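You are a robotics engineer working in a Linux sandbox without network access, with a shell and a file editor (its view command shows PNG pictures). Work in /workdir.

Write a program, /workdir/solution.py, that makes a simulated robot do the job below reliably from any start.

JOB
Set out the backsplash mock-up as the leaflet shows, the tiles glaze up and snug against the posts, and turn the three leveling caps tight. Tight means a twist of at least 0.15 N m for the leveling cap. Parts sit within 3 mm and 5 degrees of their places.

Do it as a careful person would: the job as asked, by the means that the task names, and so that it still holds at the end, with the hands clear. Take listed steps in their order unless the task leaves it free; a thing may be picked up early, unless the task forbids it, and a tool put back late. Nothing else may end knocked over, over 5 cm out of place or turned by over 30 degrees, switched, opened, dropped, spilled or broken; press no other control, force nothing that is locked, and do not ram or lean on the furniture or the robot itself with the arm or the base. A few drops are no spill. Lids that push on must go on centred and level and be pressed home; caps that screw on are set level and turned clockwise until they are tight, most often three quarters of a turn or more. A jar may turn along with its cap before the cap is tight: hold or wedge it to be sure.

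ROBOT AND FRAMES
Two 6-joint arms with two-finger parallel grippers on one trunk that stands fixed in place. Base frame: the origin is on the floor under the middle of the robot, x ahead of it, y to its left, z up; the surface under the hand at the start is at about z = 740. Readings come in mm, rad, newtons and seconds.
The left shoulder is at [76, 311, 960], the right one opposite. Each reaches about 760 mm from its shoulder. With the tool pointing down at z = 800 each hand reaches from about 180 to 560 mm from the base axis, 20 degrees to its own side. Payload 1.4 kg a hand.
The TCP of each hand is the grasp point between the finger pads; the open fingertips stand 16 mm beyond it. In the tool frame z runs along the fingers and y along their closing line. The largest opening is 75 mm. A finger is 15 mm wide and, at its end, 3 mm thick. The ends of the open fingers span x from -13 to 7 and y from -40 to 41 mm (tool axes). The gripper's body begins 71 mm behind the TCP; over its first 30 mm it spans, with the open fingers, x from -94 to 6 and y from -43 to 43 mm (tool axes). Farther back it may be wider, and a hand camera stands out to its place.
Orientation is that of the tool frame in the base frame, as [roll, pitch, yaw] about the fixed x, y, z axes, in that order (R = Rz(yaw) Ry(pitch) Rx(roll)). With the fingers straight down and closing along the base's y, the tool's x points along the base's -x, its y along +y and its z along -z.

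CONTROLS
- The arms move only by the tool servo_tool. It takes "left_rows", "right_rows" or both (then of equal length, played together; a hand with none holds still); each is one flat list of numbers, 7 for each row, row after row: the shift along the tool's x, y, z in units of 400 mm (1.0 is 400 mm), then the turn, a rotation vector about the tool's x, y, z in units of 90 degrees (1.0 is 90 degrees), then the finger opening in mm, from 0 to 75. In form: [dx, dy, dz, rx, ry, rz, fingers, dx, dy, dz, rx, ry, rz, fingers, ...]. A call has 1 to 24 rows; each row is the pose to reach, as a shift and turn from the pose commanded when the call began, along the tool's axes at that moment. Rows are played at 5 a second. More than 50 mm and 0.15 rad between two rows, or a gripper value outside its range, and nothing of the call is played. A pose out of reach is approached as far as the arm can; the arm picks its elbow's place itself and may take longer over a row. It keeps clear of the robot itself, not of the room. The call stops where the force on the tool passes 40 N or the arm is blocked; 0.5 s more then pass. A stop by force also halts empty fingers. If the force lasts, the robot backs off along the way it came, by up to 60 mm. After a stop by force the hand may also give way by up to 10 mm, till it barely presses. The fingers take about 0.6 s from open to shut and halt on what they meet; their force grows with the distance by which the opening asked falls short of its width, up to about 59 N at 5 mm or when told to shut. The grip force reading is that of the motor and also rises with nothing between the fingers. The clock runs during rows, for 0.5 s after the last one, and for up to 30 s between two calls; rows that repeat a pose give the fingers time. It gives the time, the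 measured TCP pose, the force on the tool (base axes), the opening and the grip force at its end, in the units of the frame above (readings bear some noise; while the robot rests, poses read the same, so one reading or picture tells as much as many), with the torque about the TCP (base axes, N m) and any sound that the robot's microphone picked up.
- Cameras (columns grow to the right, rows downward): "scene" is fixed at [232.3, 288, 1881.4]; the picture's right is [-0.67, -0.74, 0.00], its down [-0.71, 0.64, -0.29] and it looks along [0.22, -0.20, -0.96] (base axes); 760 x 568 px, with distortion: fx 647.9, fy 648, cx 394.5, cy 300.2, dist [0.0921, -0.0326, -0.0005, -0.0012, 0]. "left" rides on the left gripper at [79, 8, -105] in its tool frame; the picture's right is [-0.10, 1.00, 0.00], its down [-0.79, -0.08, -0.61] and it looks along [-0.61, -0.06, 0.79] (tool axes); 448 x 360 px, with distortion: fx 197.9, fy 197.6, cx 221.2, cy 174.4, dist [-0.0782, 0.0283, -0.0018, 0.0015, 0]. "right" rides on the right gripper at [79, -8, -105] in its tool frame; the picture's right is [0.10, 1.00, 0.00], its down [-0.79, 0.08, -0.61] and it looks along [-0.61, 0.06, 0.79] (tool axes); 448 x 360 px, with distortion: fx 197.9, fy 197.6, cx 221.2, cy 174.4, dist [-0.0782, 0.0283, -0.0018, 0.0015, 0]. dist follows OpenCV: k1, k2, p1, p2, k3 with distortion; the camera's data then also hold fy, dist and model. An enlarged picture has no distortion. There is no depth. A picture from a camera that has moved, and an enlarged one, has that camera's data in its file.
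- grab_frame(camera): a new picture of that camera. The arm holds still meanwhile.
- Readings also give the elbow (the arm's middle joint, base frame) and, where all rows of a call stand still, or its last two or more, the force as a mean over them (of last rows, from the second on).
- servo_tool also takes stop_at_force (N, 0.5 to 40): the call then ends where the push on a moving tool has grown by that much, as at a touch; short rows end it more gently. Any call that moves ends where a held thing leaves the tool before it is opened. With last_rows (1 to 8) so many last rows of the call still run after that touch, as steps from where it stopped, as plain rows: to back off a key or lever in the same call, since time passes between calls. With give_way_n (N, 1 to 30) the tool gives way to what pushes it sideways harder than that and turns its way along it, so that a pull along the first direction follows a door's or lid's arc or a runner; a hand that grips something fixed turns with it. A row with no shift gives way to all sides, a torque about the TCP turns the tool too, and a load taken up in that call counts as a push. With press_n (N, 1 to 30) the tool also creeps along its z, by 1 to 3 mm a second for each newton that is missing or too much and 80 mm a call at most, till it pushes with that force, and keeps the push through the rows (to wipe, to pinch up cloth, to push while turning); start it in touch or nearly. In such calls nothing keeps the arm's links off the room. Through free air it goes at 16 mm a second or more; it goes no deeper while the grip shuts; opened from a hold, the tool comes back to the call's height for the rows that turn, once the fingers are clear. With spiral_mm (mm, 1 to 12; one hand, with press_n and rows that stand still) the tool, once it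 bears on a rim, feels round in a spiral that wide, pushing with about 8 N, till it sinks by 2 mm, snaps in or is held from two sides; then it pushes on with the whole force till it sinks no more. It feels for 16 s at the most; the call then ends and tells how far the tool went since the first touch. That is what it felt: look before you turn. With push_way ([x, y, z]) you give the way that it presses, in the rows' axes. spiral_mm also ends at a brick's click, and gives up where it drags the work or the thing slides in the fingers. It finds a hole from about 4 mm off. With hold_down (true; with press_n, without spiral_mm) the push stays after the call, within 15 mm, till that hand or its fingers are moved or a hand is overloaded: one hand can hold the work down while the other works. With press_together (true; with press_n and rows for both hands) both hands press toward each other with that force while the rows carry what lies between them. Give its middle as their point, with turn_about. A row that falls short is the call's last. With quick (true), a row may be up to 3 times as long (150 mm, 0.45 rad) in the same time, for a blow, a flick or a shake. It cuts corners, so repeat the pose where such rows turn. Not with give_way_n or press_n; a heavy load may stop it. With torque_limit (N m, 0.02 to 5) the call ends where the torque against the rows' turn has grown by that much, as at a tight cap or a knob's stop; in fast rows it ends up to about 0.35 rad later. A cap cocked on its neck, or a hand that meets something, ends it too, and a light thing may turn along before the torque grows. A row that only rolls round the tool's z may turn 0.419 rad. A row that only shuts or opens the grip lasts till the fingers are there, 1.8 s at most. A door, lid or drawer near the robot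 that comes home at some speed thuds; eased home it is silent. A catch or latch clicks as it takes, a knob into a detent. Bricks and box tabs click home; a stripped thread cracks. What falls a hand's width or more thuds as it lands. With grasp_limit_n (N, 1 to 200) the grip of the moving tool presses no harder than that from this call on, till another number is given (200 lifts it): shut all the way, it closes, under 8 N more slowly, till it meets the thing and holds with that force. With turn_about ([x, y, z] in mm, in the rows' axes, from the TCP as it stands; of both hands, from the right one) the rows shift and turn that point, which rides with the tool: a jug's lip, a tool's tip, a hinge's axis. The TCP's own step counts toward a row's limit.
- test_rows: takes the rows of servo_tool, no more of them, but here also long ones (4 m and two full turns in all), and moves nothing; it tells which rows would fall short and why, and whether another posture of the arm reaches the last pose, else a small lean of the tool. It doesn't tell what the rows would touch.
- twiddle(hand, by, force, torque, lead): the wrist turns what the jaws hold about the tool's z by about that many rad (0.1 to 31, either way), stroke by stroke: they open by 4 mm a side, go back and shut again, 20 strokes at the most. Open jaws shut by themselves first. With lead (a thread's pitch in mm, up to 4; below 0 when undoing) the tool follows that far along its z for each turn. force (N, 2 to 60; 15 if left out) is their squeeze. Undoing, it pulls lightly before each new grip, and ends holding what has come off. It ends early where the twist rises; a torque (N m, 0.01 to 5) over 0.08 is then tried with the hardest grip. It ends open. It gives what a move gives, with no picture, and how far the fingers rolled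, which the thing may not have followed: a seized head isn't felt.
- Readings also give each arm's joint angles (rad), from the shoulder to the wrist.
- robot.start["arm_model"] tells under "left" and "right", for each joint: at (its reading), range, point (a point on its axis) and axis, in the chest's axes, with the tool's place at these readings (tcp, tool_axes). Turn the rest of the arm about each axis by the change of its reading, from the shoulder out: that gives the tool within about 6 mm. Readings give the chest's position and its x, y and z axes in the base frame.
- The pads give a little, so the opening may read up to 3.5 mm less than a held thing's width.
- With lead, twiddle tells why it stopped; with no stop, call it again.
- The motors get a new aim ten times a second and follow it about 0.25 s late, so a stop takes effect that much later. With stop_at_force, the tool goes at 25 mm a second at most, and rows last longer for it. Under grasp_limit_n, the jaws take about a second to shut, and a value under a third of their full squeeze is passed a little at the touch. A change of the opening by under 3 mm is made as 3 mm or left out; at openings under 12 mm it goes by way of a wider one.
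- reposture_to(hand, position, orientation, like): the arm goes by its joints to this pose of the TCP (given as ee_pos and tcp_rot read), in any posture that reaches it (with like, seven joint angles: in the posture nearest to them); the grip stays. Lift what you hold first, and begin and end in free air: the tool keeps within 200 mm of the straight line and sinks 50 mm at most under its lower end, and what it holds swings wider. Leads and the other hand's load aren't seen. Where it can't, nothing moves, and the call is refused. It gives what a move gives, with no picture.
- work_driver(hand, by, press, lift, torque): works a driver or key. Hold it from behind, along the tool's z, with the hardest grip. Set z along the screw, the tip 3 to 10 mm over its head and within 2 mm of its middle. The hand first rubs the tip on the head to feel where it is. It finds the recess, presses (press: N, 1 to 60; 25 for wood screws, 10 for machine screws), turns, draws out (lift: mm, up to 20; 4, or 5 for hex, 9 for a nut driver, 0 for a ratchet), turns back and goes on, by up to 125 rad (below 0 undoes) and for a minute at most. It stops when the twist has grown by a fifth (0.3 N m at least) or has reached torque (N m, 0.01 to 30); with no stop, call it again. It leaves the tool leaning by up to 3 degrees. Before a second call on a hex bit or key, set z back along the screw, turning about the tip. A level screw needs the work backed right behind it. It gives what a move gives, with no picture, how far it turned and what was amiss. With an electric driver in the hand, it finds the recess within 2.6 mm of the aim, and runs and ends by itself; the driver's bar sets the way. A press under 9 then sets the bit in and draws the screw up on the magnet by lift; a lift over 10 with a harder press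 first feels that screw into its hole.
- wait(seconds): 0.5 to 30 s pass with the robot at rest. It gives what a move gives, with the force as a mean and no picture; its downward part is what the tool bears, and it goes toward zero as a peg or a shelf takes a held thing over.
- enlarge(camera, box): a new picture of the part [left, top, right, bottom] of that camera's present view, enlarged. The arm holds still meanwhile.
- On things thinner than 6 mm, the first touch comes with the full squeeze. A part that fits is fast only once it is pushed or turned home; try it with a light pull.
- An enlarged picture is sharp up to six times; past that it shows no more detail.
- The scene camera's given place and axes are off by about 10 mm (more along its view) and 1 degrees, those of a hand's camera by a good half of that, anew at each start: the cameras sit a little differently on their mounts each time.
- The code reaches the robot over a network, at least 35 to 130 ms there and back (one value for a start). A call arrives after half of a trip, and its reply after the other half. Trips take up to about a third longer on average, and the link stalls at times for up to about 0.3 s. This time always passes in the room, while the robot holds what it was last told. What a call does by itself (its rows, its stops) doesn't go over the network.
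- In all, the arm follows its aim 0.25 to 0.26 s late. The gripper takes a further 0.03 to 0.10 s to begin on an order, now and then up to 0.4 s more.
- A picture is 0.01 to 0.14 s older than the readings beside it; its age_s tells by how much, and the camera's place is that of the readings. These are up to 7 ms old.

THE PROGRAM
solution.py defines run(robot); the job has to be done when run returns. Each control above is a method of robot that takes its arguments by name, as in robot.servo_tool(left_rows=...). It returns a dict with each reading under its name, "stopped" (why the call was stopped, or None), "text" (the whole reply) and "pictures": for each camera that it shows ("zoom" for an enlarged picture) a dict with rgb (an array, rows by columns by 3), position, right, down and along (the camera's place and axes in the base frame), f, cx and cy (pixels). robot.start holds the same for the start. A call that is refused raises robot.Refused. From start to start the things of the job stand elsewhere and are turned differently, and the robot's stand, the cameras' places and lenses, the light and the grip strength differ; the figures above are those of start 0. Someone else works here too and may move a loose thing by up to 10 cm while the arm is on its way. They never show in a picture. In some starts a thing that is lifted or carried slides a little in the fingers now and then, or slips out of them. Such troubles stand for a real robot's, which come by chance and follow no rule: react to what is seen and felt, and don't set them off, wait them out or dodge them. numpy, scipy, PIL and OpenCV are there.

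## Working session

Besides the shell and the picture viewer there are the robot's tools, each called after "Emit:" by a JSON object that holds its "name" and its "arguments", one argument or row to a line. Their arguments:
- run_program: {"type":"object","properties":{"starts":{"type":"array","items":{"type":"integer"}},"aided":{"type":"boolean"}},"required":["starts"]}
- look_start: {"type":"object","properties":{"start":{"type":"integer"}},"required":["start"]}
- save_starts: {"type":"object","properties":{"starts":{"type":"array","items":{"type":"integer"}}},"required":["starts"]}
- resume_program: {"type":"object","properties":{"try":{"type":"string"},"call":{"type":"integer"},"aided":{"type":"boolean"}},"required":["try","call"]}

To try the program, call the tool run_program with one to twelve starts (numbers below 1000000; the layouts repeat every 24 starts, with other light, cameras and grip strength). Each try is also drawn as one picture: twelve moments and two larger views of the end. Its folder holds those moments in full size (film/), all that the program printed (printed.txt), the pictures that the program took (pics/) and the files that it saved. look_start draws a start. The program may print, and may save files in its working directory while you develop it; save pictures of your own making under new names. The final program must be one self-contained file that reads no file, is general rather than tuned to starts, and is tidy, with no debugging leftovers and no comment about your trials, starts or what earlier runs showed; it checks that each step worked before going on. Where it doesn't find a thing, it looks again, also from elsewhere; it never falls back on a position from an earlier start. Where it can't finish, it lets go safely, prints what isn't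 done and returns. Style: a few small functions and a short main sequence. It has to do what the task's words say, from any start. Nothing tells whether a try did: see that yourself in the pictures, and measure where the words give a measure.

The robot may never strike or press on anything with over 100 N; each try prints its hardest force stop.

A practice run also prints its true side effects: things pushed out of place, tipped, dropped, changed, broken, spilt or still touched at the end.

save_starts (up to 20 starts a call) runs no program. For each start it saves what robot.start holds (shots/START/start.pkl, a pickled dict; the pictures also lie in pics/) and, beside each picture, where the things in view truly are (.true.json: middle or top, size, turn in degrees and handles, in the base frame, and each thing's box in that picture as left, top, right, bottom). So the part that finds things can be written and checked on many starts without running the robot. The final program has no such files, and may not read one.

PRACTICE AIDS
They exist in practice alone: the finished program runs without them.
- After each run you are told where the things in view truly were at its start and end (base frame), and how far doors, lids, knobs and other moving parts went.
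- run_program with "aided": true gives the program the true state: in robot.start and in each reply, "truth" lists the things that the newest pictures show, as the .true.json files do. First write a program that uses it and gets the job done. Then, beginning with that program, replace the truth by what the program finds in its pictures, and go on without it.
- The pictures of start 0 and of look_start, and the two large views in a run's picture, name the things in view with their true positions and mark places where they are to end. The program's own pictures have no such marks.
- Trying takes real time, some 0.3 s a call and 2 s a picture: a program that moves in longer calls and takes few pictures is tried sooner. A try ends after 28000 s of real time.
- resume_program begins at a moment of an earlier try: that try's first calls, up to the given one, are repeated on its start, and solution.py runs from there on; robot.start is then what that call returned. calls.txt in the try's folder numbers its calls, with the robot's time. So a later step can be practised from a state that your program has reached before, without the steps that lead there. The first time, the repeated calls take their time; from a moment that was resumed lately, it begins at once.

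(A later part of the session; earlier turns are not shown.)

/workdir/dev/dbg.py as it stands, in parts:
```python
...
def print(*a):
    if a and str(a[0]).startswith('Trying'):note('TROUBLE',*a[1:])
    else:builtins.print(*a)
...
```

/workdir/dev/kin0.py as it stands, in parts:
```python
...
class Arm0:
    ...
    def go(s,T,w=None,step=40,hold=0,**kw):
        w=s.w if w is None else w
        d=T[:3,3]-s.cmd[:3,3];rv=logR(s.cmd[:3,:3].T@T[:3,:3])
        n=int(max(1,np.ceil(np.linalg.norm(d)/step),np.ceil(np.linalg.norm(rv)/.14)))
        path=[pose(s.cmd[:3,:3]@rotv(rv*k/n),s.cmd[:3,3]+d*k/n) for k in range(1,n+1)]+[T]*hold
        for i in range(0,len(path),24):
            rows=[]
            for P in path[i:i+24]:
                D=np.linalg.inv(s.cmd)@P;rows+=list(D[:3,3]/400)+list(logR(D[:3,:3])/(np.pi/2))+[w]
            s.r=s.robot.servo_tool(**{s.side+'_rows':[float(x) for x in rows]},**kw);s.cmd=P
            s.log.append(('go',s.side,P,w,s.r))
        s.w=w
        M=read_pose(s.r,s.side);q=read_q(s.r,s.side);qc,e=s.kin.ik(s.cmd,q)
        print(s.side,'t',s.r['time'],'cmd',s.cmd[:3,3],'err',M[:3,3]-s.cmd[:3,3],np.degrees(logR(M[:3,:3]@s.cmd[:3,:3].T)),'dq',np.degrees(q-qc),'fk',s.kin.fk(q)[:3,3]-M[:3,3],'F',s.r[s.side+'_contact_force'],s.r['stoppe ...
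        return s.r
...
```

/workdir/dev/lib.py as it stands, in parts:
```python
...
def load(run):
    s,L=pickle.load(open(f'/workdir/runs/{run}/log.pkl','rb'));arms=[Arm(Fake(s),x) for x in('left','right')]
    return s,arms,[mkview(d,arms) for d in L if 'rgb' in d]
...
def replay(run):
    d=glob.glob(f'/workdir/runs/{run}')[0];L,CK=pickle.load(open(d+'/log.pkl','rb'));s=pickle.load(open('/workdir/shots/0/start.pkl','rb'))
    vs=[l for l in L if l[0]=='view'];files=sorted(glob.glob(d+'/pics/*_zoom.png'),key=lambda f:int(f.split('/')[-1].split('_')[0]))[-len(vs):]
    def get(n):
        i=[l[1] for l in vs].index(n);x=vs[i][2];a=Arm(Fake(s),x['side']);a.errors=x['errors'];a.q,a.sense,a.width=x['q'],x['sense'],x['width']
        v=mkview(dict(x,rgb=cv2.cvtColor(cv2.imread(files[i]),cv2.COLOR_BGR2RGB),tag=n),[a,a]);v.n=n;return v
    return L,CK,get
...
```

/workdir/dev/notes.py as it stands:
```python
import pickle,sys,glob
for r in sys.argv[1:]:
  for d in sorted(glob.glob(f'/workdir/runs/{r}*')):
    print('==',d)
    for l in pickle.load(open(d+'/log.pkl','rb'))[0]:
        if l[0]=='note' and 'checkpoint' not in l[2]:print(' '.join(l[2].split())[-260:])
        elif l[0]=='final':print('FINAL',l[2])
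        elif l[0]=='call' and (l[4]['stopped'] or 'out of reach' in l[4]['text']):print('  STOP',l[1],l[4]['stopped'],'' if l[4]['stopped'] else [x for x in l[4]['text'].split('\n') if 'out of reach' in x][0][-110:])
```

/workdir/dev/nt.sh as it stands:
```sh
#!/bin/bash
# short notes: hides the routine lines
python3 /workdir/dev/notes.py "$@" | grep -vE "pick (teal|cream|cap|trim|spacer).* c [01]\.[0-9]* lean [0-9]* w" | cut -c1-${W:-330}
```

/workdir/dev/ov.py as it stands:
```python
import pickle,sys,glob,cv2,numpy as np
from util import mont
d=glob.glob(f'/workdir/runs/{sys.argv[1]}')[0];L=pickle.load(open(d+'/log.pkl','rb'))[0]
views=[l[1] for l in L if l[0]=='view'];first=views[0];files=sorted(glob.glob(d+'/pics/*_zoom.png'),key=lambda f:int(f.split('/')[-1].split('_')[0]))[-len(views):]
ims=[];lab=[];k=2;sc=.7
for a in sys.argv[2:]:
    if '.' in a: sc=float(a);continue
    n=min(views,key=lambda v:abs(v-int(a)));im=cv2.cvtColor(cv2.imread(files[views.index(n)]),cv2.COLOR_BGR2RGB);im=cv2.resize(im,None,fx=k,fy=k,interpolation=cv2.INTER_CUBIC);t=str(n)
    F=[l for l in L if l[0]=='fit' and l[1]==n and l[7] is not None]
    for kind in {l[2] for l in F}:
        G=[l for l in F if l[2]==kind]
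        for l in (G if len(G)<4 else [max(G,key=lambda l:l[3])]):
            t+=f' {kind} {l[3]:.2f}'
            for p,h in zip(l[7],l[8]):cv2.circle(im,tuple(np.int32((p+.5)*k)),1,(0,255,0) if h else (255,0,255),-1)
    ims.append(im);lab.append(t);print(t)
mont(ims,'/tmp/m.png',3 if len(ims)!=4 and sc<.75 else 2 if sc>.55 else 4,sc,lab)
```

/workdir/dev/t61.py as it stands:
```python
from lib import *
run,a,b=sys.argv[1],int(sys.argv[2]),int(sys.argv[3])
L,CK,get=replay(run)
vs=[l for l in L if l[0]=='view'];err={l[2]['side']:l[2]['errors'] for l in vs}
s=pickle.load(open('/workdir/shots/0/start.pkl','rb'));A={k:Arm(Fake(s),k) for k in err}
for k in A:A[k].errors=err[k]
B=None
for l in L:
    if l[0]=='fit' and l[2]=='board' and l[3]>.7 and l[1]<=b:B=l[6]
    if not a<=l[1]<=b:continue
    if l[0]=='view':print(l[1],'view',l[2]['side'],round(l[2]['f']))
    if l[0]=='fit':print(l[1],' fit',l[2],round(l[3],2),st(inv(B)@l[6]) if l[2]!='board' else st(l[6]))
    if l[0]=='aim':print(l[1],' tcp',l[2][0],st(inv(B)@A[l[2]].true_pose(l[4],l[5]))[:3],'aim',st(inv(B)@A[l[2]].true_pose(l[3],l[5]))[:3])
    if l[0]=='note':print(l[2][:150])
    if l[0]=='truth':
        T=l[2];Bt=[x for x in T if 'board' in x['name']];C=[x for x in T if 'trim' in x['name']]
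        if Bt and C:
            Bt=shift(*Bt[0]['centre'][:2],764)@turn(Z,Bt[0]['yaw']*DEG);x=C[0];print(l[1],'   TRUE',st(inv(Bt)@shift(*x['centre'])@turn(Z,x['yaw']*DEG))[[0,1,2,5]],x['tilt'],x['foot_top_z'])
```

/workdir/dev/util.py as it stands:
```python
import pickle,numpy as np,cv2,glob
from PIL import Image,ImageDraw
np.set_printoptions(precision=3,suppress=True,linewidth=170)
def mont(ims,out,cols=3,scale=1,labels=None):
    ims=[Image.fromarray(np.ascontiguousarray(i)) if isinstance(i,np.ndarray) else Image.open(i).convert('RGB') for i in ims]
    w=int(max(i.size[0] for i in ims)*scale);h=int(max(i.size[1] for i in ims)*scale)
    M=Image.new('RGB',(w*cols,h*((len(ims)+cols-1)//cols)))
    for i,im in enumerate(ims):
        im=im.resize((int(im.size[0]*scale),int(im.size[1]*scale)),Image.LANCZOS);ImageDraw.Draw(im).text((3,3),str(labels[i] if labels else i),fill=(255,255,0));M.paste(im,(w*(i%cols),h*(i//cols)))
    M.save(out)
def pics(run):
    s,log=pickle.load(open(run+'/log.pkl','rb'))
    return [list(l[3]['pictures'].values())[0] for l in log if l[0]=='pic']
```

```bash
cd /workdir/dev; cat > t64.py <<'E'
from lib import *
run,a,b=sys.argv[1],int(sys.argv[2]),int(sys.argv[3])
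L,CK,get=replay(run)
aims={l[1]:l for l in L if l[0]=='aim'}
for l in L:
    if l[0]=='call' and a<=l[1]<=b:
        r=l[4];side=sys.argv[4] if len(sys.argv)>4 else 'left'
        x=aims.get(l[1])
        print(l[1],l[2],l[3] or '',r.get('stopped'),'F',np.array(r[side+'_contact_force']),'w',r[side+'_width'], ('q',np.degrees(x[4]).round(1),'aim-q',np.degrees(x[3]-x[4]).round(1)) if x else '', r['text'][:0])
E
python3 t64.py 054_start109 349 375 | sed 's/array//g' | cut -c1-230; python3 ov.py 054_start109 353 354 365 376 0.6
```

```text
349 servo_tool  None F [ 1.6 -2.  -1.5] w 49.2 ('q', ([-21.2,  11.8,  51.8,  24.3,  25. , -72. ]), 'aim-q', ([ 0. ,  0.1,  0. , -0.7,  0. ,  0.2])) 
350 servo_tool  None F [-6.4  6.8 -2.1] w 49.2  
351 servo_tool  None F [-0.4 -0.8 -1.3] w 49.2 ('q', ([-44.9,  67.5, -50.4,  61. , -17.3,  42.9]), 'aim-q', ([-0.2, -0.3, -0.1, -0.1,  0.1, -0. ])) 
352 wait {'seconds': 1.2} None F [ 1.9 -2.  -1.3] w 49.2  
355 servo_tool  None F [-0.2  0.8 -2.5] w 49.2 ('q', ([-46. ,  80.1, -68.8,  72.2, -14.2,  43.1]), 'aim-q', ([-0.1, -2.6,  1.5, -2.3,  0.2,  0.1])) 
356 wait {'seconds': 1.2} None F [ 5.7 -5.3 -0.3] w 49.2  
357 servo_tool  None F [-5.7  5.6 -1.7] w 49.2 ('q', ([-46.2,  73. , -61.2,  69.2, -14.1,  43.2]), 'aim-q', ([ 0.1,  1.4, -3.6,  1.5,  0.1, -0.1])) 
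358 wait {'seconds': 1.2} None F [-4.2  5.1 -1.5] w 49.2  
359 servo_tool  None F [-4.5  5.5 -1.5] w 49.0 ('q', ([-46.3,  73. , -57.6,  65.7, -13.9,  42.9]), 'aim-q', ([ 0.2,  0.8, -2.3,  0.7, -0.1,  0.2])) 
360 wait {'seconds': 1.2} None F [-6.4  7.3 -1.6] w 49.0  
361 servo_tool  None F [ 2.5 -2.2  0.5] w 49.0 ('q', ([-46. ,  81.9, -72.9,  78.9, -14.4,  43.3]), 'aim-q', ([ 0. , -2.4,  5.3, -2.8,  0.3, -0.1])) 
362 wait {'seconds': 1.2} None F [ 1.5 -3.9  3.3] w 49.0  
363 servo_tool  None F [ 2.  -0.8  6.3] w 49.0 ('q', ([-46. ,  78.8, -69.5,  72.8, -14.4,  43.4]), 'aim-q', ([ 0. ,  2.5,  1.9,  1.7,  0.4, -0.2])) 
364 wait {'seconds': 1.2} None F [-1.9  0.8  6. ] w 49.0  
366 servo_tool  None F [ 4.7 -3.6  3.3] w 49.0 ('q', ([-45.9,  79.3, -69.9,  72.8, -14.7,  43.3]), 'aim-q', ([-0.1, -0.7,  2.3, -1.8,  0.2, -0.1])) 
367 servo_tool  None F [-6.3  5.2  0.7] w 49.0 ('q', ([-46.1,  77.8, -67.2,  70.6, -14.6,  43.3]), 'aim-q', ([ 0.1,  0.8, -0.4,  1.4,  0.1, -0.1])) 
368 servo_tool  None F [-5.2  4.7  1.2] w 49.0 ('q', ([-46. ,  76.9, -66.4,  69.7, -14.6,  42.8]), 'aim-q', ([-0. ,  1.7, -1.2,  0.6,  0.5,  0.3])) 
369 servo_tool  None F [ 1.6 -1.7  0. ] w 49.0 ('q', ([-46.1,  79.9, -71. ,  71.3, -14.4,  42.8]), 'aim-q', ([ 0.1, -1.3,  3.4, -1.7,  0.2,  0.1])) 
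370 servo_tool  None F [ 1.5 -2.   0.8] w 49.0 ('q', ([-46. ,  79.2, -70.5,  72.5, -13.9,  42.8]), 'aim-q', ([-0. , -0.7,  2.8, -0.6,  0.3,  0.1])) 
371 servo_tool  None F [-6.3  5.4  1. ] w 49.0 ('q', ([-45.9,  77.2, -67.3,  69.9, -14.2,  43.2]), 'aim-q', ([-0.1,  1.3, -0.3,  2.2, -0. , -0.2])) 
372 servo_tool  None F [-4.8  4.2  0.8] w 60.0 ('q', ([-46. ,  77. , -65.8,  71. , -14.1,  43.2]), 'aim-q', ([ 0. ,  1.6, -1.8,  1.1, -0.1, -0.2])) 
373 servo_tool  None F [-5.6  5.1  1.2] w 60.0 ('q', ([-45.9,  77.4, -66.8,  77.7, -13.9,  43.6]), 'aim-q', ([-0. ,  0.9, -0.8,  1.5, -0.2, -0.4])) 
374 wait {'seconds': 1.2} None F [-2.4  1.2 -0.1] w 60.0  
375 servo_tool  None F [ 2.  -2.2  0.3] w 60.0  
353 teal tile 0.95
354 board 0.95
365 board 0.92
380 board 0.87
```

View /tmp/m.png

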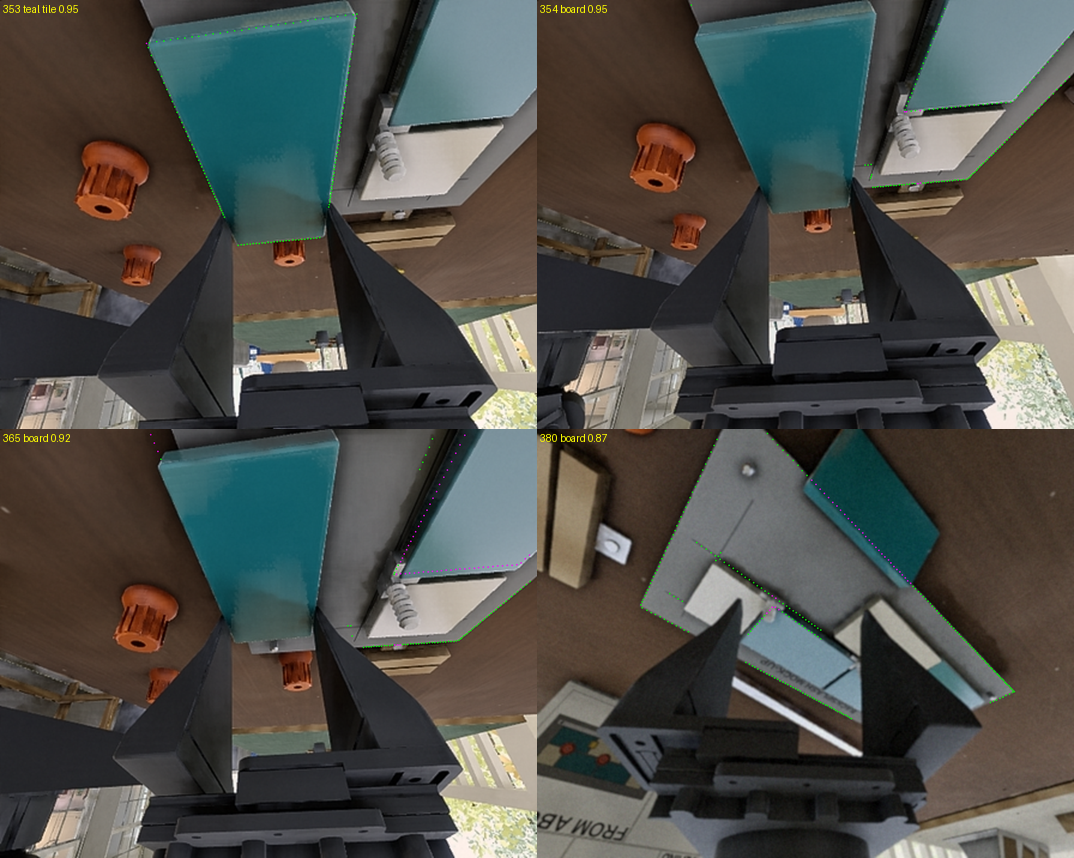

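```bash
cd /workdir/dev; cat > t65.py <<'E'
import pickle,glob,sys,numpy as np
for d in sorted(sum([glob.glob(f'/workdir/runs/{r}_*') for r in sys.argv[1:]],[])):
    try:L=pickle.load(open(d+'/log.pkl','rb'))[0]
    except Exception:continue
    notes=[l for l in L if l[0]=='note'];W={l[1]:l[4] for l in L if l[0]=='call'}
    groups=[]
    for l in L:
        if l[0]=='aim' and l[3][2]<-0.93:
            if groups and l[1]-groups[-1][-1][1]<8:groups[-1].append(l)
            else:groups.append([l])
    for g in groups:
        nx=next((n[2] for n in notes if n[1]>=g[-1][1]),'')
        print(d[14:],g[0][1],g[-1][1],g[0][2][0],'n',len(g),'aim %.2f q %.2f'%(min(l[3][2] for l in g),min(l[4][2] for l in g)),'w',round(W[g[0][1]][g[0][2]+'_width']),'|',nx[:70])
E
python3 t65.py 050 051 054 | cut -c1-150
```

```text
050_start71 326 339 l n 8 aim -1.04 q -1.06 w 69 | [339 t661] TROUBLE the teal tile is not in the fingers
050_start76 301 301 l n 1 aim -0.95 q -0.95 w 49 | [316 t594] inspect teal tile [104. -27.] [  0.8 -19.9  -0.   -0.2] tru
050_start76 309 309 l n 1 aim -0.98 q -0.97 w 60 | [316 t594] inspect teal tile [104. -27.] [  0.8 -19.9  -0.   -0.2] tru
050_start76 506 506 r n 1 aim -1.03 q -1.04 w 32 | [515 t950] pick trim r c 3.06 lean 23  w 13.20  [-0.  -0.   1.4  0.   
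050_start79 204 233 r n 20 aim -1.11 q -1.11 w 69 | [233 t444] TROUBLE the half tile is not in the fingers
050_start79 252 255 r n 2 aim -0.94 q -0.95 w 69 | [266 t512] pick half tile r c 3.11 lean 40  w 49.00 exp 50 [-1.5  0.  
050_start79 324 334 l n 3 aim -1.05 q -1.09 w 69 | [335 t649] pick teal tile l c 3.02 lean 25  w 49.00  [1.7 0.  4.2 0.  
050_start81 744 744 r n 1 aim -0.94 q -0.93 w 32 | [753 t1418] pick trim r c 2.36 lean 28  w 13.30  [-0.3  0.  -0.6 -0.  
051_start103 278 285 l n 2 aim -1.02 q -0.99 w 69 | [295 t582] pick teal tile l c 2.32 lean 25  w 49.10  [-1.2  0.  -2.3  
051_start85 135 137 l n 2 aim -0.99 q -0.94 w 49 | [153 t301] inspect teal tile [52. 27.] [-0.6  0.6 -0.1 -0.8] true-me N
051_start85 325 325 l n 1 aim -0.94 q -0.93 w 60 | [332 t640] inspect teal tile [104. -27.] [  3.9 -20.7  -0.1  -0.1] tru
051_start86 457 457 r n 1 aim -0.94 q -0.94 w 32 | [474 t910] pick spacer r c 1.67 lean 40  w 10.90  [-1.5  0.  -2.4  0. 
051_start88 451 456 r n 4 aim -0.96 q -0.98 w 32 | [457 t846] pick spacer r c 3.08 lean 50  w 10.80  [ 2.8 -0.   0.1 -0. 
051_start92 96 96 l n 1 aim -0.94 q -0.93 w 49 | [105 t204] TROUBLE the left hand does not come to rest where it should
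051_start92 104 104 l n 1 aim -0.94 q -0.93 w 49 | [105 t204] TROUBLE the left hand does not come to rest where it should
054_start100 318 329 l n 3 aim -0.98 q -0.99 w 49 | [336 t642] inspect teal tile [104. -27.] [  2.6 -18.2  -0.1  -0. ] tru
054_start100 613 613 r n 1 aim -1.02 q -1.02 w 32 | [622 t1108] pick trim r c 2.60 lean 23  w 13.20  [-0.6 -0.   1.  -0.  
054_start100 679 679 r n 1 aim -0.95 q -0.95 w 32 | [687 t1231] pick trim r c 2.05 lean 13  w 13.20  [-0.2 -0.   1.2  0.  
054_start104 358 377 l n 10 aim -1.02 q -1.03 w 68 | [378 t713] TROUBLE the left hand does not come to rest where it should
054_start104 432 451 l n 9 aim -1.01 q -0.99 w 68 | [452 t842] TROUBLE the left hand does not come to rest where it should
054_start109 135 145 l n 6 aim -1.01 q -1.00 w 49 | [161 t304] inspect teal tile [52. 27.] [ 0.7  0.2  0.1 -0.8] true-me N
054_start109 355 373 l n 13 aim -1.18 q -1.27 w 49 | [389 t720] TROUBLE the teal tile is not to be seen in its place
054_start96 621 639 r n 15 aim -1.04 q -1.10 w 32 | [639 t1107] TROUBLE the spacer is not in the fingers
```

```bash
cd /workdir/dev; W=170 ./nt.sh 054_start104 | sed -n 1,60p; echo; W=200 ./nt.sh 054_start96 | sed -n 14,90p
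```

```text
== /workdir/runs/054_start104
[72 t129] boletetetetecrhahatrspspcacacabl
  STOP 88 stopped in row 19 (left hand): the held thing left the tool; the commanded pose is now the measured one 
[88 t167] TROUBLE the teal tile is not in the fingers
[92 t172] examine teal tile True [518.3 341.6] vs exp [-23.4 24. 22.1]
  STOP 100 stopped in row 6 (left hand): the held thing left the tool; the commanded pose is now the measured one 
[100 t190] TROUBLE the teal tile is not in the fingers
[129 t244] inspect teal tile [-52. 27.] [-0.5 0.1 0.1 0.5] true-me None
  STOP 144 stopped in row 5 (left hand): the held thing left the tool; the commanded pose is now the measured one 
[144 t268] TROUBLE the teal tile is not in the fingers
[148 t273] examine teal tile True [528.9 328.5] vs exp [-21.9 31.4 13.5]
[161 t300] held [0.88] [-0.7 -0.1 -2.8 -0.1 1.8 -0.1]
[175 t324] inspect teal tile [52. 27.] [ 0. 0.9 -0.3 -0.3] true-me None
[186 t347] drag teal tile l to [488.9 38.7] got [477.3 36.6]
[190 t354] inspect teal tile [52. 27.] [ 0. 0.8 -0.3 -0.1] true-me None
[204 t384] pick half tile r c 2.00 lean 5 stage w 46.90 exp 48 [-0.9 -0. -1. 0. -0.1 0. ]
[222 t428] pick half tile l c 0.00 lean 5 w 49.00 exp 50 [-0.2 0. -1.8 0. 0. 0. ]
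[238 t461] inspect half tile [-130. 27.] [-0.8 0.5 0.2 0.1] true-me None
[250 t492] drag half tile r to [ 609.5 -290.3] got [ 608.1 -292.7]
[260 t510] pick half tile r c 0.67 lean 45 w 49.00 exp 50 [-0.8 0. -0.6 0. -0.4 -0. ]
[262 t514] held [0.65, 0.87] [-3. 0.2 0.3 0.6 0.8 -1. ]
[277 t538] inspect half tile [130. 27.] [0.1 0.3 0.1 1.3] true-me None
[299 t582] inspect cream tile [ 0. -27.] [ -0.5 -20.1 -0.1 -0.2] true-me None
[306 t594] push [0 1] [('l', 60)]
[309 t598] inspect cream tile [ 0. -27.] [-0.5 0.6 -0.2 -0.2] true-me None
[311 t602] TROUBLE the teal tile is not where it was
[323 t618] examine teal tile False [528.9 328.5] vs exp [ 0. -0. 0.]
[334 t639] TROUBLE the left hand does not come to rest where it should
  STOP 341 stopped in row 7 (left hand): the force on the tool passed its limit at 40 N (the readings are from after the stop); the commanded pose is now the measured one
[342 t652] TROUBLE the left hand does not come to rest where it should
[355 t673] TROUBLE the left hand does not come to rest where it should
[378 t713] TROUBLE the left hand does not come to rest where it should
[392 t738] TROUBLE the left hand does not come to rest where it should
[415 t779] TROUBLE the left hand does not come to rest where it should
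[429 t801] TROUBLE the left hand does not come to rest where it should
[452 t842] TROUBLE the left hand does not come to rest where it should
[463 t860] pick teal tile l c 7.62 lean 40 w 49.00 [-0.9 0. 0.1 0. 0. 0. ]
[466 t868] held [0.84] [-1.6 -0.1 -2.4 -0.1 -3.2 0.1]
[475 t879] inspect teal tile [-104. -27.] [ -4.1 -20. 0. 0.3] true-me None
[483 t893] push [0 1] [('l', 62)]
[486 t897] inspect teal tile [-104. -27.] [-5.2 -0.6 -0.1 0.1] true-me None
[494 t908] push [1. 0.] [('l', 26)]
[497 t910] inspect teal tile [-104. -27.] [-1. -0.6 0. -0.1] true-me None
[519 t947] look_again [('teal tile', array([548., 343.]))]
[550 t999] inspect teal tile [104. -27.] [ 5.4 -18.6 -0.1 0.1] true-me None
[560 t1015] push [0 1] [('l', 61)]
[566 t1028] inspect teal tile [104. -27.] [ 6.4 0.2 0. -0.1] true-me None
[577 t1044] push [-1. 0.] [('r', 32)]
[580 t1047] inspect teal tile [104. -27.] [-0.3 -0.2 0.1 -0.2] true-me None
[597 t1092] find_joint [49.8 52.4]
[607 t1104] lower_into 5.39 [ 50.8 -30.6 4.6] [-0.4 0.3 -0. ]
[614 t1113] inspect cream tile [ 0. -27.] [-0.9 0.6 -0.2 -0.1] true-me None
[617 t1116] inspect teal tile [-104. -27.] [-1.1 -0.5 0. -0.1] true-me None
[620 t1119] inspect spacer [ 52. -30.] [-1.1 1. 0.1 -0.2] true-me None
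[634 t1146] find_joint [-55.3 -51.1]
[644 t1159] lower_into 7.46 [-51.7 -30.6 2.5] [-0.1 -1.1 0.1]
[650 t1167] inspect cream tile [ 0. -27.] [ 0.1 -0.1 -0. 0. ] true-me None
[655 t1180] inspect teal tile [-104. -27.] [-1.7 -0.4 -0.1 -0.1] true-me None
[658 t1183] inspect teal tile [104. -27.] [-0.3 0.7 -0.2 -0.3] true-me None
[666 t1196] push [1. 0.] [('l', 19)]

[266 t513] push [0 1] [('l', 58)]
[269 t517] inspect cream tile [ 0. -27.] [-1.4 -0.2 -0.2 1.6] true-me None
[276 t528] push [0 1] [('l', 24)]
[279 t532] inspect cream tile [ 0. -27.] [-1.7 0.1 -0.2 0.8] true-me None
[288 t546] push [1. 0.] [('l', 19)]
[291 t549] inspect cream tile [ 0. -27.] [ 1.1 0.1 -0.2 0.9] true-me None
  STOP 299 stopped in row 12 (left hand): the held thing left the tool; the commanded pose is now the measured one 
[299 t566] TROUBLE the teal tile is not in the fingers
[306 t576] examine teal tile True [368.2 220.7] vs exp [-16.6 -20.1 168.8]
  STOP 313 stopped in row 4 (left hand): the held thing left the tool; the commanded pose is now the measured one 
[313 t588] TROUBLE the teal tile is not in the fingers
[317 t594] examine teal tile True [360.3 214.9] vs exp [-10.3 3.7 2.7]
[327 t614] held [0.75, 0.75] [-0. 0. 0. 0. 0. 0.]
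[337 t628] inspect teal tile [-104. -27.] [ -5.8 -20.6 -0. -0.7] true-me None
[344 t640] push [0 1] [('l', 65)]
[347 t644] inspect teal tile [-104. -27.] [-7.5 -0.2 0.1 1.4] true-me None
[357 t662] push [0 1] [('l', 21)]
[360 t666] inspect teal tile [-104. -27.] [-7.8 -0.1 0. 0.9] true-me None
[370 t681] push [1. 0.] [('l', 33)]
[373 t684] inspect teal tile [-104. -27.] [ 0.5 -0. 0.1 0.8] true-me None
[383 t700] drag teal tile l to [468.1 141.2] got [467.7 159.2]
[386 t703] inspect teal tile [-104. -27.] [-4.6 -0. 0.2 0.4] true-me None
[396 t719] push [1. 0.] [('l', 25)]
[399 t721] inspect teal tile [-104. -27.] [0.6 0. 0.1 0.5] true-me None
[412 t747] pick teal tile l c 2.03 lean 45 w 49.10 [-1.6 0. -1.7 0. 0.3 0. ]
[417 t761] held [0.9] [ 2.5 -0.7 -0.1 -0.3 -0.2 0.4]
[435 t794] inspect teal tile [104. -27.] [ 2.3 -19.9 0. -0. ] true-me None
[446 t812] push [0 1] [('r', 61)]
[449 t815] inspect teal tile [104. -27.] [3.6 0.1 0.1 0. ] true-me None
[462 t834] push [-1. 0.] [('r', 24)]
[465 t837] inspect teal tile [104. -27.] [ 0.3 0.2 -0. 0.2] true-me None
[467 t841] examine spacer True [ 698.1 -265. ] vs exp [ 7.9 -2. -27.9]
[482 t880] find_joint [50.8 53.4]
[497 t901] lower_into -3.64 [ 50.5 -28.9 13.6] [-0.6 0.7 0. ]
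[501 t902] find_joint [50.8 54.3]
[511 t916] lower_into -2.38 [ 51.6 -29.6 12.3] [-1.5 1. -0.1]
[515 t918] find_joint [50.6 55. ]
[529 t937] lower_into -2.43 [ 53.3 -30.7 12.4] [-1.6 0.6 -0. ]
[533 t939] find_joint [50.7 55.8]
[547 t958] lower_into -1.19 [ 52.7 -31.4 11.1] [-1.5 0.6 -0.1]
[551 t960] find_joint [50.5 55.9]
[565 t980] lower_into -1.56 [ 52.6 -29.8 11.5] [-1.5 1.3 -0.1]
[569 t982] find_joint [50.6 59.3]
[589 t1010] lower_into 3.84 [ 58.2 -34. 6.1] [-1.8 -0.3 -0. ]
[595 t1018] inspect cream tile [ 0. -27.] [ 1. 0.2 -0.2 1.2] true-me None
[600 t1031] inspect teal tile [-104. -27.] [0.5 0. 0.1 0.5] true-me None
[603 t1034] inspect spacer [ 52. -30.] [ 6.9 0.5 0.1 -0.2] true-me None
[615 t1062] TROUBLE the spacer is not in the fingers
[617 t1065] examine spacer True [ 691.7 -282.1] vs exp [-1.5 22.5 -2.5]
[617 t1065] plan_righting spacer 8.16 tilt 43 to 50
[639 t1107] TROUBLE the spacer is not in the fingers
[646 t1126] examine spacer True [ 701.9 -268.3] vs exp [ -0.8 -15.4 11.3]
[646 t1126] plan_righting spacer inf tilt 106 to None
[646 t1126] TROUBLE the spacer is out of reach
[668 t1174] look_again [('spacer', array([ 713., -260.]))]
[670 t1179] examine spacer True [ 701.5 -268.3] vs exp [-12.1 6.5 59.7]
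[670 t1179] plan_righting spacer inf tilt 106 to None
[670 t1179] TROUBLE the spacer is out of reach
[693 t1225] look_again [('spacer', array([ 714., -259.]))]
[695 t1231] examine spacer True [ 702.3 -267.7] vs exp [ 6.6 12.6 -1.3]
[695 t1231] plan_righting spacer inf tilt 106 to None
[695 t1231] TROUBLE the spacer is out of reach
[719 t1286] look_again [('spacer', array([ 711., -257.]))]
[722 t1295] examine spacer True [ 701.2 -267.5] vs exp [-14.3 1.9 66.1]
[722 t1295] plan_righting spacer inf tilt 106 to None
[722 t1295] TROUBLE the spacer is out of reach
[745 t1346] look_again [('spacer', array([ 714., -260.]))]
[747 t1352] examine spacer True [ 701.6 -267.3] vs exp [-12.1 7.9 59.8]
[747 t1352] plan_righting spacer inf tilt 106 to None
[747 t1352] TROUBLE the spacer is out of reach
[770 t1397] look_again [('spacer', array([ 712., -260.]))]
[772 t1402] examine spacer True [ 701.8 -267.6] vs exp [-12.6 1.1 71. ]
[772 t1402] plan_righting spacer inf tilt 106 to None
[772 t1402] TROUBLE the spacer is out of reach
[796 t1457] look_again [('spacer', array([ 712., -260.]))]
[799 t1466] examine spacer True [ 701.2 -267.5] vs exp [-12. 6.3 59.4]
[799 t1466] plan_righting spacer inf tilt 106 to None
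```

```bash
cd /workdir/dev; python3 t61.py 054_start104 323 464 | cut -c1-130 | head -100; python3 t64.py 054_start104 325 343 | sed 's/array//g' | cut -c1-230; python3 ov.py 054_start104 325 336 344 454 0.6
```

```text
323 view left 187
[323 t618] examine teal tile False [528.9 328.5] vs exp [ 0. -0.  0.]
324  tcp l [-200.38  151.33   40.96] aim [-198.63  153.65   40.99]
325 view left 383
325  fit teal tile 0.9 [-214.6   167.59  -23.76   -0.07    0.24  141.35]
326  tcp l [-197.85  152.25   11.73] aim [-197.92  153.83   12.19]
327  tcp l [-198.87  159.54   11.62] aim [-196.95  153.83   -3.91]
328  tcp l [-198.41  153.68   12.16] aim [-197.25  150.05   10.08]
329  tcp l [-200.15  160.91   11.37] aim [-196.91  150.02   -6.25]
330  tcp l [-198.72  145.65   12.22] aim [-195.67  145.8     7.96]
331  tcp l [-199.33  154.85   10.08] aim [-195.33  145.86   -8.17]
332  tcp l [-199.07  150.16   10.37] aim [-194.28  145.22    5.56]
333  tcp l [-198.45  155.28   10.25] aim [-194.39  145.27  -10.34]
334  tcp l [-198.76  150.57   10.25] aim [-193.99  144.41    3.34]
[334 t639] TROUBLE the left hand does not come to rest where it should
337  tcp l [-199.46  150.06   34.32] aim [-199.15  154.25   41.39]
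339 view left 389
339  fit teal tile 0.84 [-215.25  170.68  -23.15    0.74   -0.12  141.57]
340  tcp l [-199.14  159.67   13.41] aim [-199.76  157.99   12.56]
341  tcp l [-202.54  164.41   12.6 ] aim [-202.54  164.41   12.6 ]
[342 t652] TROUBLE the left hand does not come to rest where it should
345  tcp l [-198.68  154.13   33.99] aim [-198.49  156.57   41.04]
346 view left 377
346  fit teal tile 0.84 [-215.05  169.08  -23.9     0.18   -0.13  141.41]
347  tcp l [-198.35  155.65   12.26] aim [-198.35  155.33   12.2 ]
348  tcp l [-200.   164.1   11.3] aim [-197.57  155.36   -3.89]
349  tcp l [-198.03  150.38   11.44] aim [-197.13  151.08   10.08]
350  tcp l [-198.24  158.89   11.46] aim [-196.96  151.03   -6.17]
351  tcp l [-197.59  152.15   11.37] aim [-197.23  148.85    7.97]
352  tcp l [-198.37  156.53   11.29] aim [-197.07  148.91   -8.15]
353  tcp l [-199.06  153.27   11.52] aim [-197.26  148.15    5.55]
354  tcp l [-198.1   150.86    1.95] aim [-197.62  148.32  -10.13]
355  tcp l [-197.62  151.59    4.42] aim [-197.35  151.62    3.78]
[355 t673] TROUBLE the left hand does not come to rest where it should
358  tcp l [-186.4   147.49   39.73] aim [-188.38  146.91   41.34]
360 view left 423
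360  fit teal tile 0.96 [-214.85  173.37  -22.65    0.37    0.26  141.52]
361  tcp l [-188.22  150.14    4.4 ] aim [-188.36  151.87   12.51]
363  tcp l [-187.91  149.44    3.94] aim [-188.48  151.95   -3.49]
365  tcp l [-188.46  152.15    7.26] aim [-188.01  153.56   10.43]
367  tcp l [-188.36  154.24    3.77] aim [-188.32  153.6    -5.58]
369  tcp l [-188.99  148.28    6.92] aim [-187.99  152.08    8.31]
371  tcp l [-188.98  149.77    2.95] aim [-187.91  152.13   -7.71]
373  tcp l [-188.21  153.29    4.19] aim [-186.7   153.85    6.21]
375  tcp l [-187.59  151.81    2.42] aim [-187.28  153.84  -10.12]
377  tcp l [-187.45  152.38    4.  ] aim [-188.97  154.2     4.05]
[378 t713] TROUBLE the left hand does not come to rest where it should
381  tcp l [-198.02  160.61   45.9 ] aim [-198.1   159.25   41.05]
383 view left 387
383  fit teal tile 0.95 [-214.51  169.49  -24.58   -0.06    0.05  141.65]
384  tcp l [-198.45  154.62   12.47] aim [-197.76  155.81   12.2 ]
385  tcp l [-197.62  155.93    4.21] aim [-197.77  155.89   -3.8 ]
386  tcp l [-196.91  155.14    7.81] aim [-197.87  155.98   10.2 ]
387  tcp l [-197.65  157.65    2.52] aim [-197.7   156.03   -5.95]
388  tcp l [-197.82  154.      3.96] aim [-197.93  154.93    7.98]
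389  tcp l [-197.99  155.26    2.41] aim [-197.96  154.78   -8.19]
390  tcp l [-197.58  155.93    3.22] aim [-199.75  156.04    6.13]
391  tcp l [-198.09  155.57    1.55] aim [-197.74  155.33  -10.4 ]
392  tcp l [-197.32  155.95    3.77] aim [-198.23  156.06    3.91]
[392 t738] TROUBLE the left hand does not come to rest where it should
395  tcp l [-199.21  153.26   32.67] aim [-198.99  156.29   41.4 ]
397 view left 386
397  fit teal tile 0.95 [-214.94  171.85  -22.18    0.53   -0.02  141.62]
398  tcp l [-199.72  156.11   10.12] aim [-200.52  159.24   12.57]
400  tcp l [-199.62  157.06    3.24] aim [-199.55  159.21   -3.56]
402  tcp l [-198.46  160.33   10.56] aim [-199.47  160.98   10.48]
404  tcp l [-199.7   158.92    2.68] aim [-201.01  161.11   -5.53]
406  tcp l [-199.18  161.      5.88] aim [-199.73  161.56    8.37]
408  tcp l [-199.33  160.19    2.25] aim [-199.9   161.33   -7.81]
410  tcp l [-199.17  161.04    9.29] aim [-199.82  160.62    6.25]
412  tcp l [-199.34  161.71    2.34] aim [-199.6   160.84   -9.75]
414  tcp l [-199.47  159.83    3.17] aim [-200.17  159.15    4.22]
[415 t779] TROUBLE the left hand does not come to rest where it should
418  tcp l [-185.81  150.14   43.23] aim [-186.42  148.44   41.  ]
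420 view left 410
420  fit teal tile 0.96 [-215.42  169.64  -24.14    0.18    0.17  141.76]
421  tcp l [-185.97  144.19   10.72] aim [-187.53  146.75   12.18]
422  tcp l [-185.8   147.66    3.15] aim [-187.42  146.84   -3.88]
423  tcp l [-188.03  142.62    4.36] aim [-187.71  146.31   10.08]
424  tcp l [-187.84  146.11    2.48] aim [-188.71  146.45   -5.96]
425  tcp l [-186.71  146.04    5.69] aim [-186.91  147.02    8.09]
426  tcp l [-186.86  146.5     2.29] aim [-186.43  147.02   -8.07]
427  tcp l [-186.75  147.11    3.63] aim [-187.06  147.41    5.83]
428  tcp l [-187.3   147.      2.57] aim [-187.58  147.53  -10.2 ]
429  tcp l [-186.42  147.71    4.14] aim [-186.62  147.59    3.82]
[429 t801] TROUBLE the left hand does not come to rest where it should
432  tcp l [-188.21  145.77   40.63] aim [-188.63  147.65   41.34]
434 view left 425
434  fit teal tile 0.96 [-215.1   173.12  -22.52    0.25    0.11  141.71]
435  tcp l [-188.7   152.15    4.74] aim [-189.46  151.78   12.51]
437  tcp l [-188.69  151.31    4.02] aim [-187.65  151.72   -3.5 ]
439  tcp l [-188.3   151.93   10.34] aim [-188.08  152.8    10.42]
441  tcp l [-188.47  152.26    3.51] aim [-188.72  152.81   -5.81]
443  tcp l [-188.5   152.33   11.8 ] aim [-188.71  152.36    7.98]
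445  tcp l [-188.09  154.46    2.92] aim [-188.4   152.34   -7.84]
447  tcp l [-188.62  150.74    7.86] aim [-188.89  150.68    6.16]
449  tcp l [-188.85  150.36    2.84] aim [-188.9   150.67  -10.13]
451  tcp l [-188.62  150.99    6.73] aim [-187.61  151.93    4.1 ]
[452 t842] TROUBLE the left hand does not come to rest where it should
455  tcp l [-222.56  174.24   39.64] aim [-221.25  177.21   40.77]
326 servo_tool  None F [-1.5  1.3  0.3] w 68.5 ('q', ([ -9.3,  61.2, -29.8,  35.4,  32.5, -48.7]), 'aim-q', ([ 0.1,  0.1, -0.3, -0.1, -0.2, -0.1])) 
327 servo_tool  None F [-8.7  2.6  2.2] w 68.5 ('q', ([ -9.1,  61.4, -29.7,  33.3,  33.2, -48.7]), 'aim-q', ([-0. ,  1.4,  0.4, -0.2, -1. , -0.1])) 
328 servo_tool  None F [ 1.8 -0.1  1.2] w 68.5 ('q', ([ -9.2,  60.4, -28.2,  33.5,  32.7, -49.1]), 'aim-q', ([-0.1,  0. ,  0.2,  0.6, -0.4,  0.1])) 
329 servo_tool  None F [ 8.  -1.   1.7] w 68.5 ('q', ([ -9.3,  60.5, -27.4,  30.5,  33.8, -48.4]), 'aim-q', ([-0.1,  1.6,  0.1,  1.4, -1.5, -0.5])) 
330 servo_tool  None F [-2.2  0.6  1.5] w 68.5 ('q', ([ -9.5,  59. , -25.7,  33.2,  32.9, -49.2]), 'aim-q', ([-0.1,  0.6, -0.2, -0.2, -0.6, -0. ])) 
331 servo_tool  None F [-8.2  2.1  3.9] w 68.5 ('q', ([ -9.6,  59.7, -25.7,  30.3,  34. , -48.6]), 'aim-q', ([-0.1,  1.5,  0.5,  0.4, -1.6, -0.6])) 
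332 servo_tool  None F [-3.8  0.5  1.2] w 68.5 ('q', ([ -9.5,  59.4, -25.5,  31.5,  33.5, -49. ]), 'aim-q', ([-0.2,  0.4, -0.2,  1.2, -1.1, -0.4])) 
333 servo_tool  None F [-10.4   2.3   4. ] w 68.5 ('q', ([ -9.7,  59.7, -25.7,  30.2,  34.3, -49. ]), 'aim-q', ([-0. ,  1.7,  0.6,  0.3, -1.9, -0.3])) 
334 servo_tool  None F [-4.7  0.4  2.5] w 68.5 ('q', ([ -9.8,  59.5, -25.4,  31.3,  34.2, -49.1]), 'aim-q', ([-0. ,  0.4,  0.2,  1. , -1.9, -0.4])) 
335 wait {'seconds': 1} None F [-1.4 -0.8  3.2] w 68.5  
336 reposture_to {'hand': 'left', 'position': [616.3999999999999, 269.7, 785.5], 'orientation': [3.116, 0.7170000000000001, -2.3349999999999995], 'like': [0.173, 1.037, 0.0, 1.127, 0.548, 2.166, 0.857]} None F [-1.3  0.1  0.2] w 6
337 servo_tool  None F [-0.5  0.1 -0.8] w 68.5 ('q', ([ -6.2,  66.3, -47.6,  53.7,  23.1, -48.1]), 'aim-q', ([ 0. ,  0.3, -2.1,  1.1,  0.1, -0.3])) 
338 wait {'seconds': 1.2} None F [-0.6 -0.3 -0.4] w 68.5  
340 servo_tool  None F [ 3.6 -0.5  0.2] w 68.5 ('q', ([ -6.1,  69.6, -49.2,  50.9,  23.4, -48.8]), 'aim-q', ([ 0.1, -0.2,  0.5, -0. , -0.1,  0.2])) 
341 servo_tool  stopped in row 7 (left hand): the force on the tool passed its limit at 40 N (the readings are from after the stop); the commanded pose is now the measured one F [-1.3 -0.4  2.1] w 68.5 ('q', ([ -6.3,  69.2, -47.9,
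342 wait {'seconds': 1.2} None F [-1.   0.2  0.8] w 68.5  
343 wait {'seconds': 1} None F [-0.8  0.2  0. ] w 68.5  
325 teal tile 0.90
339 teal tile 0.84
346 teal tile 0.84
457 teal tile 0.96
```

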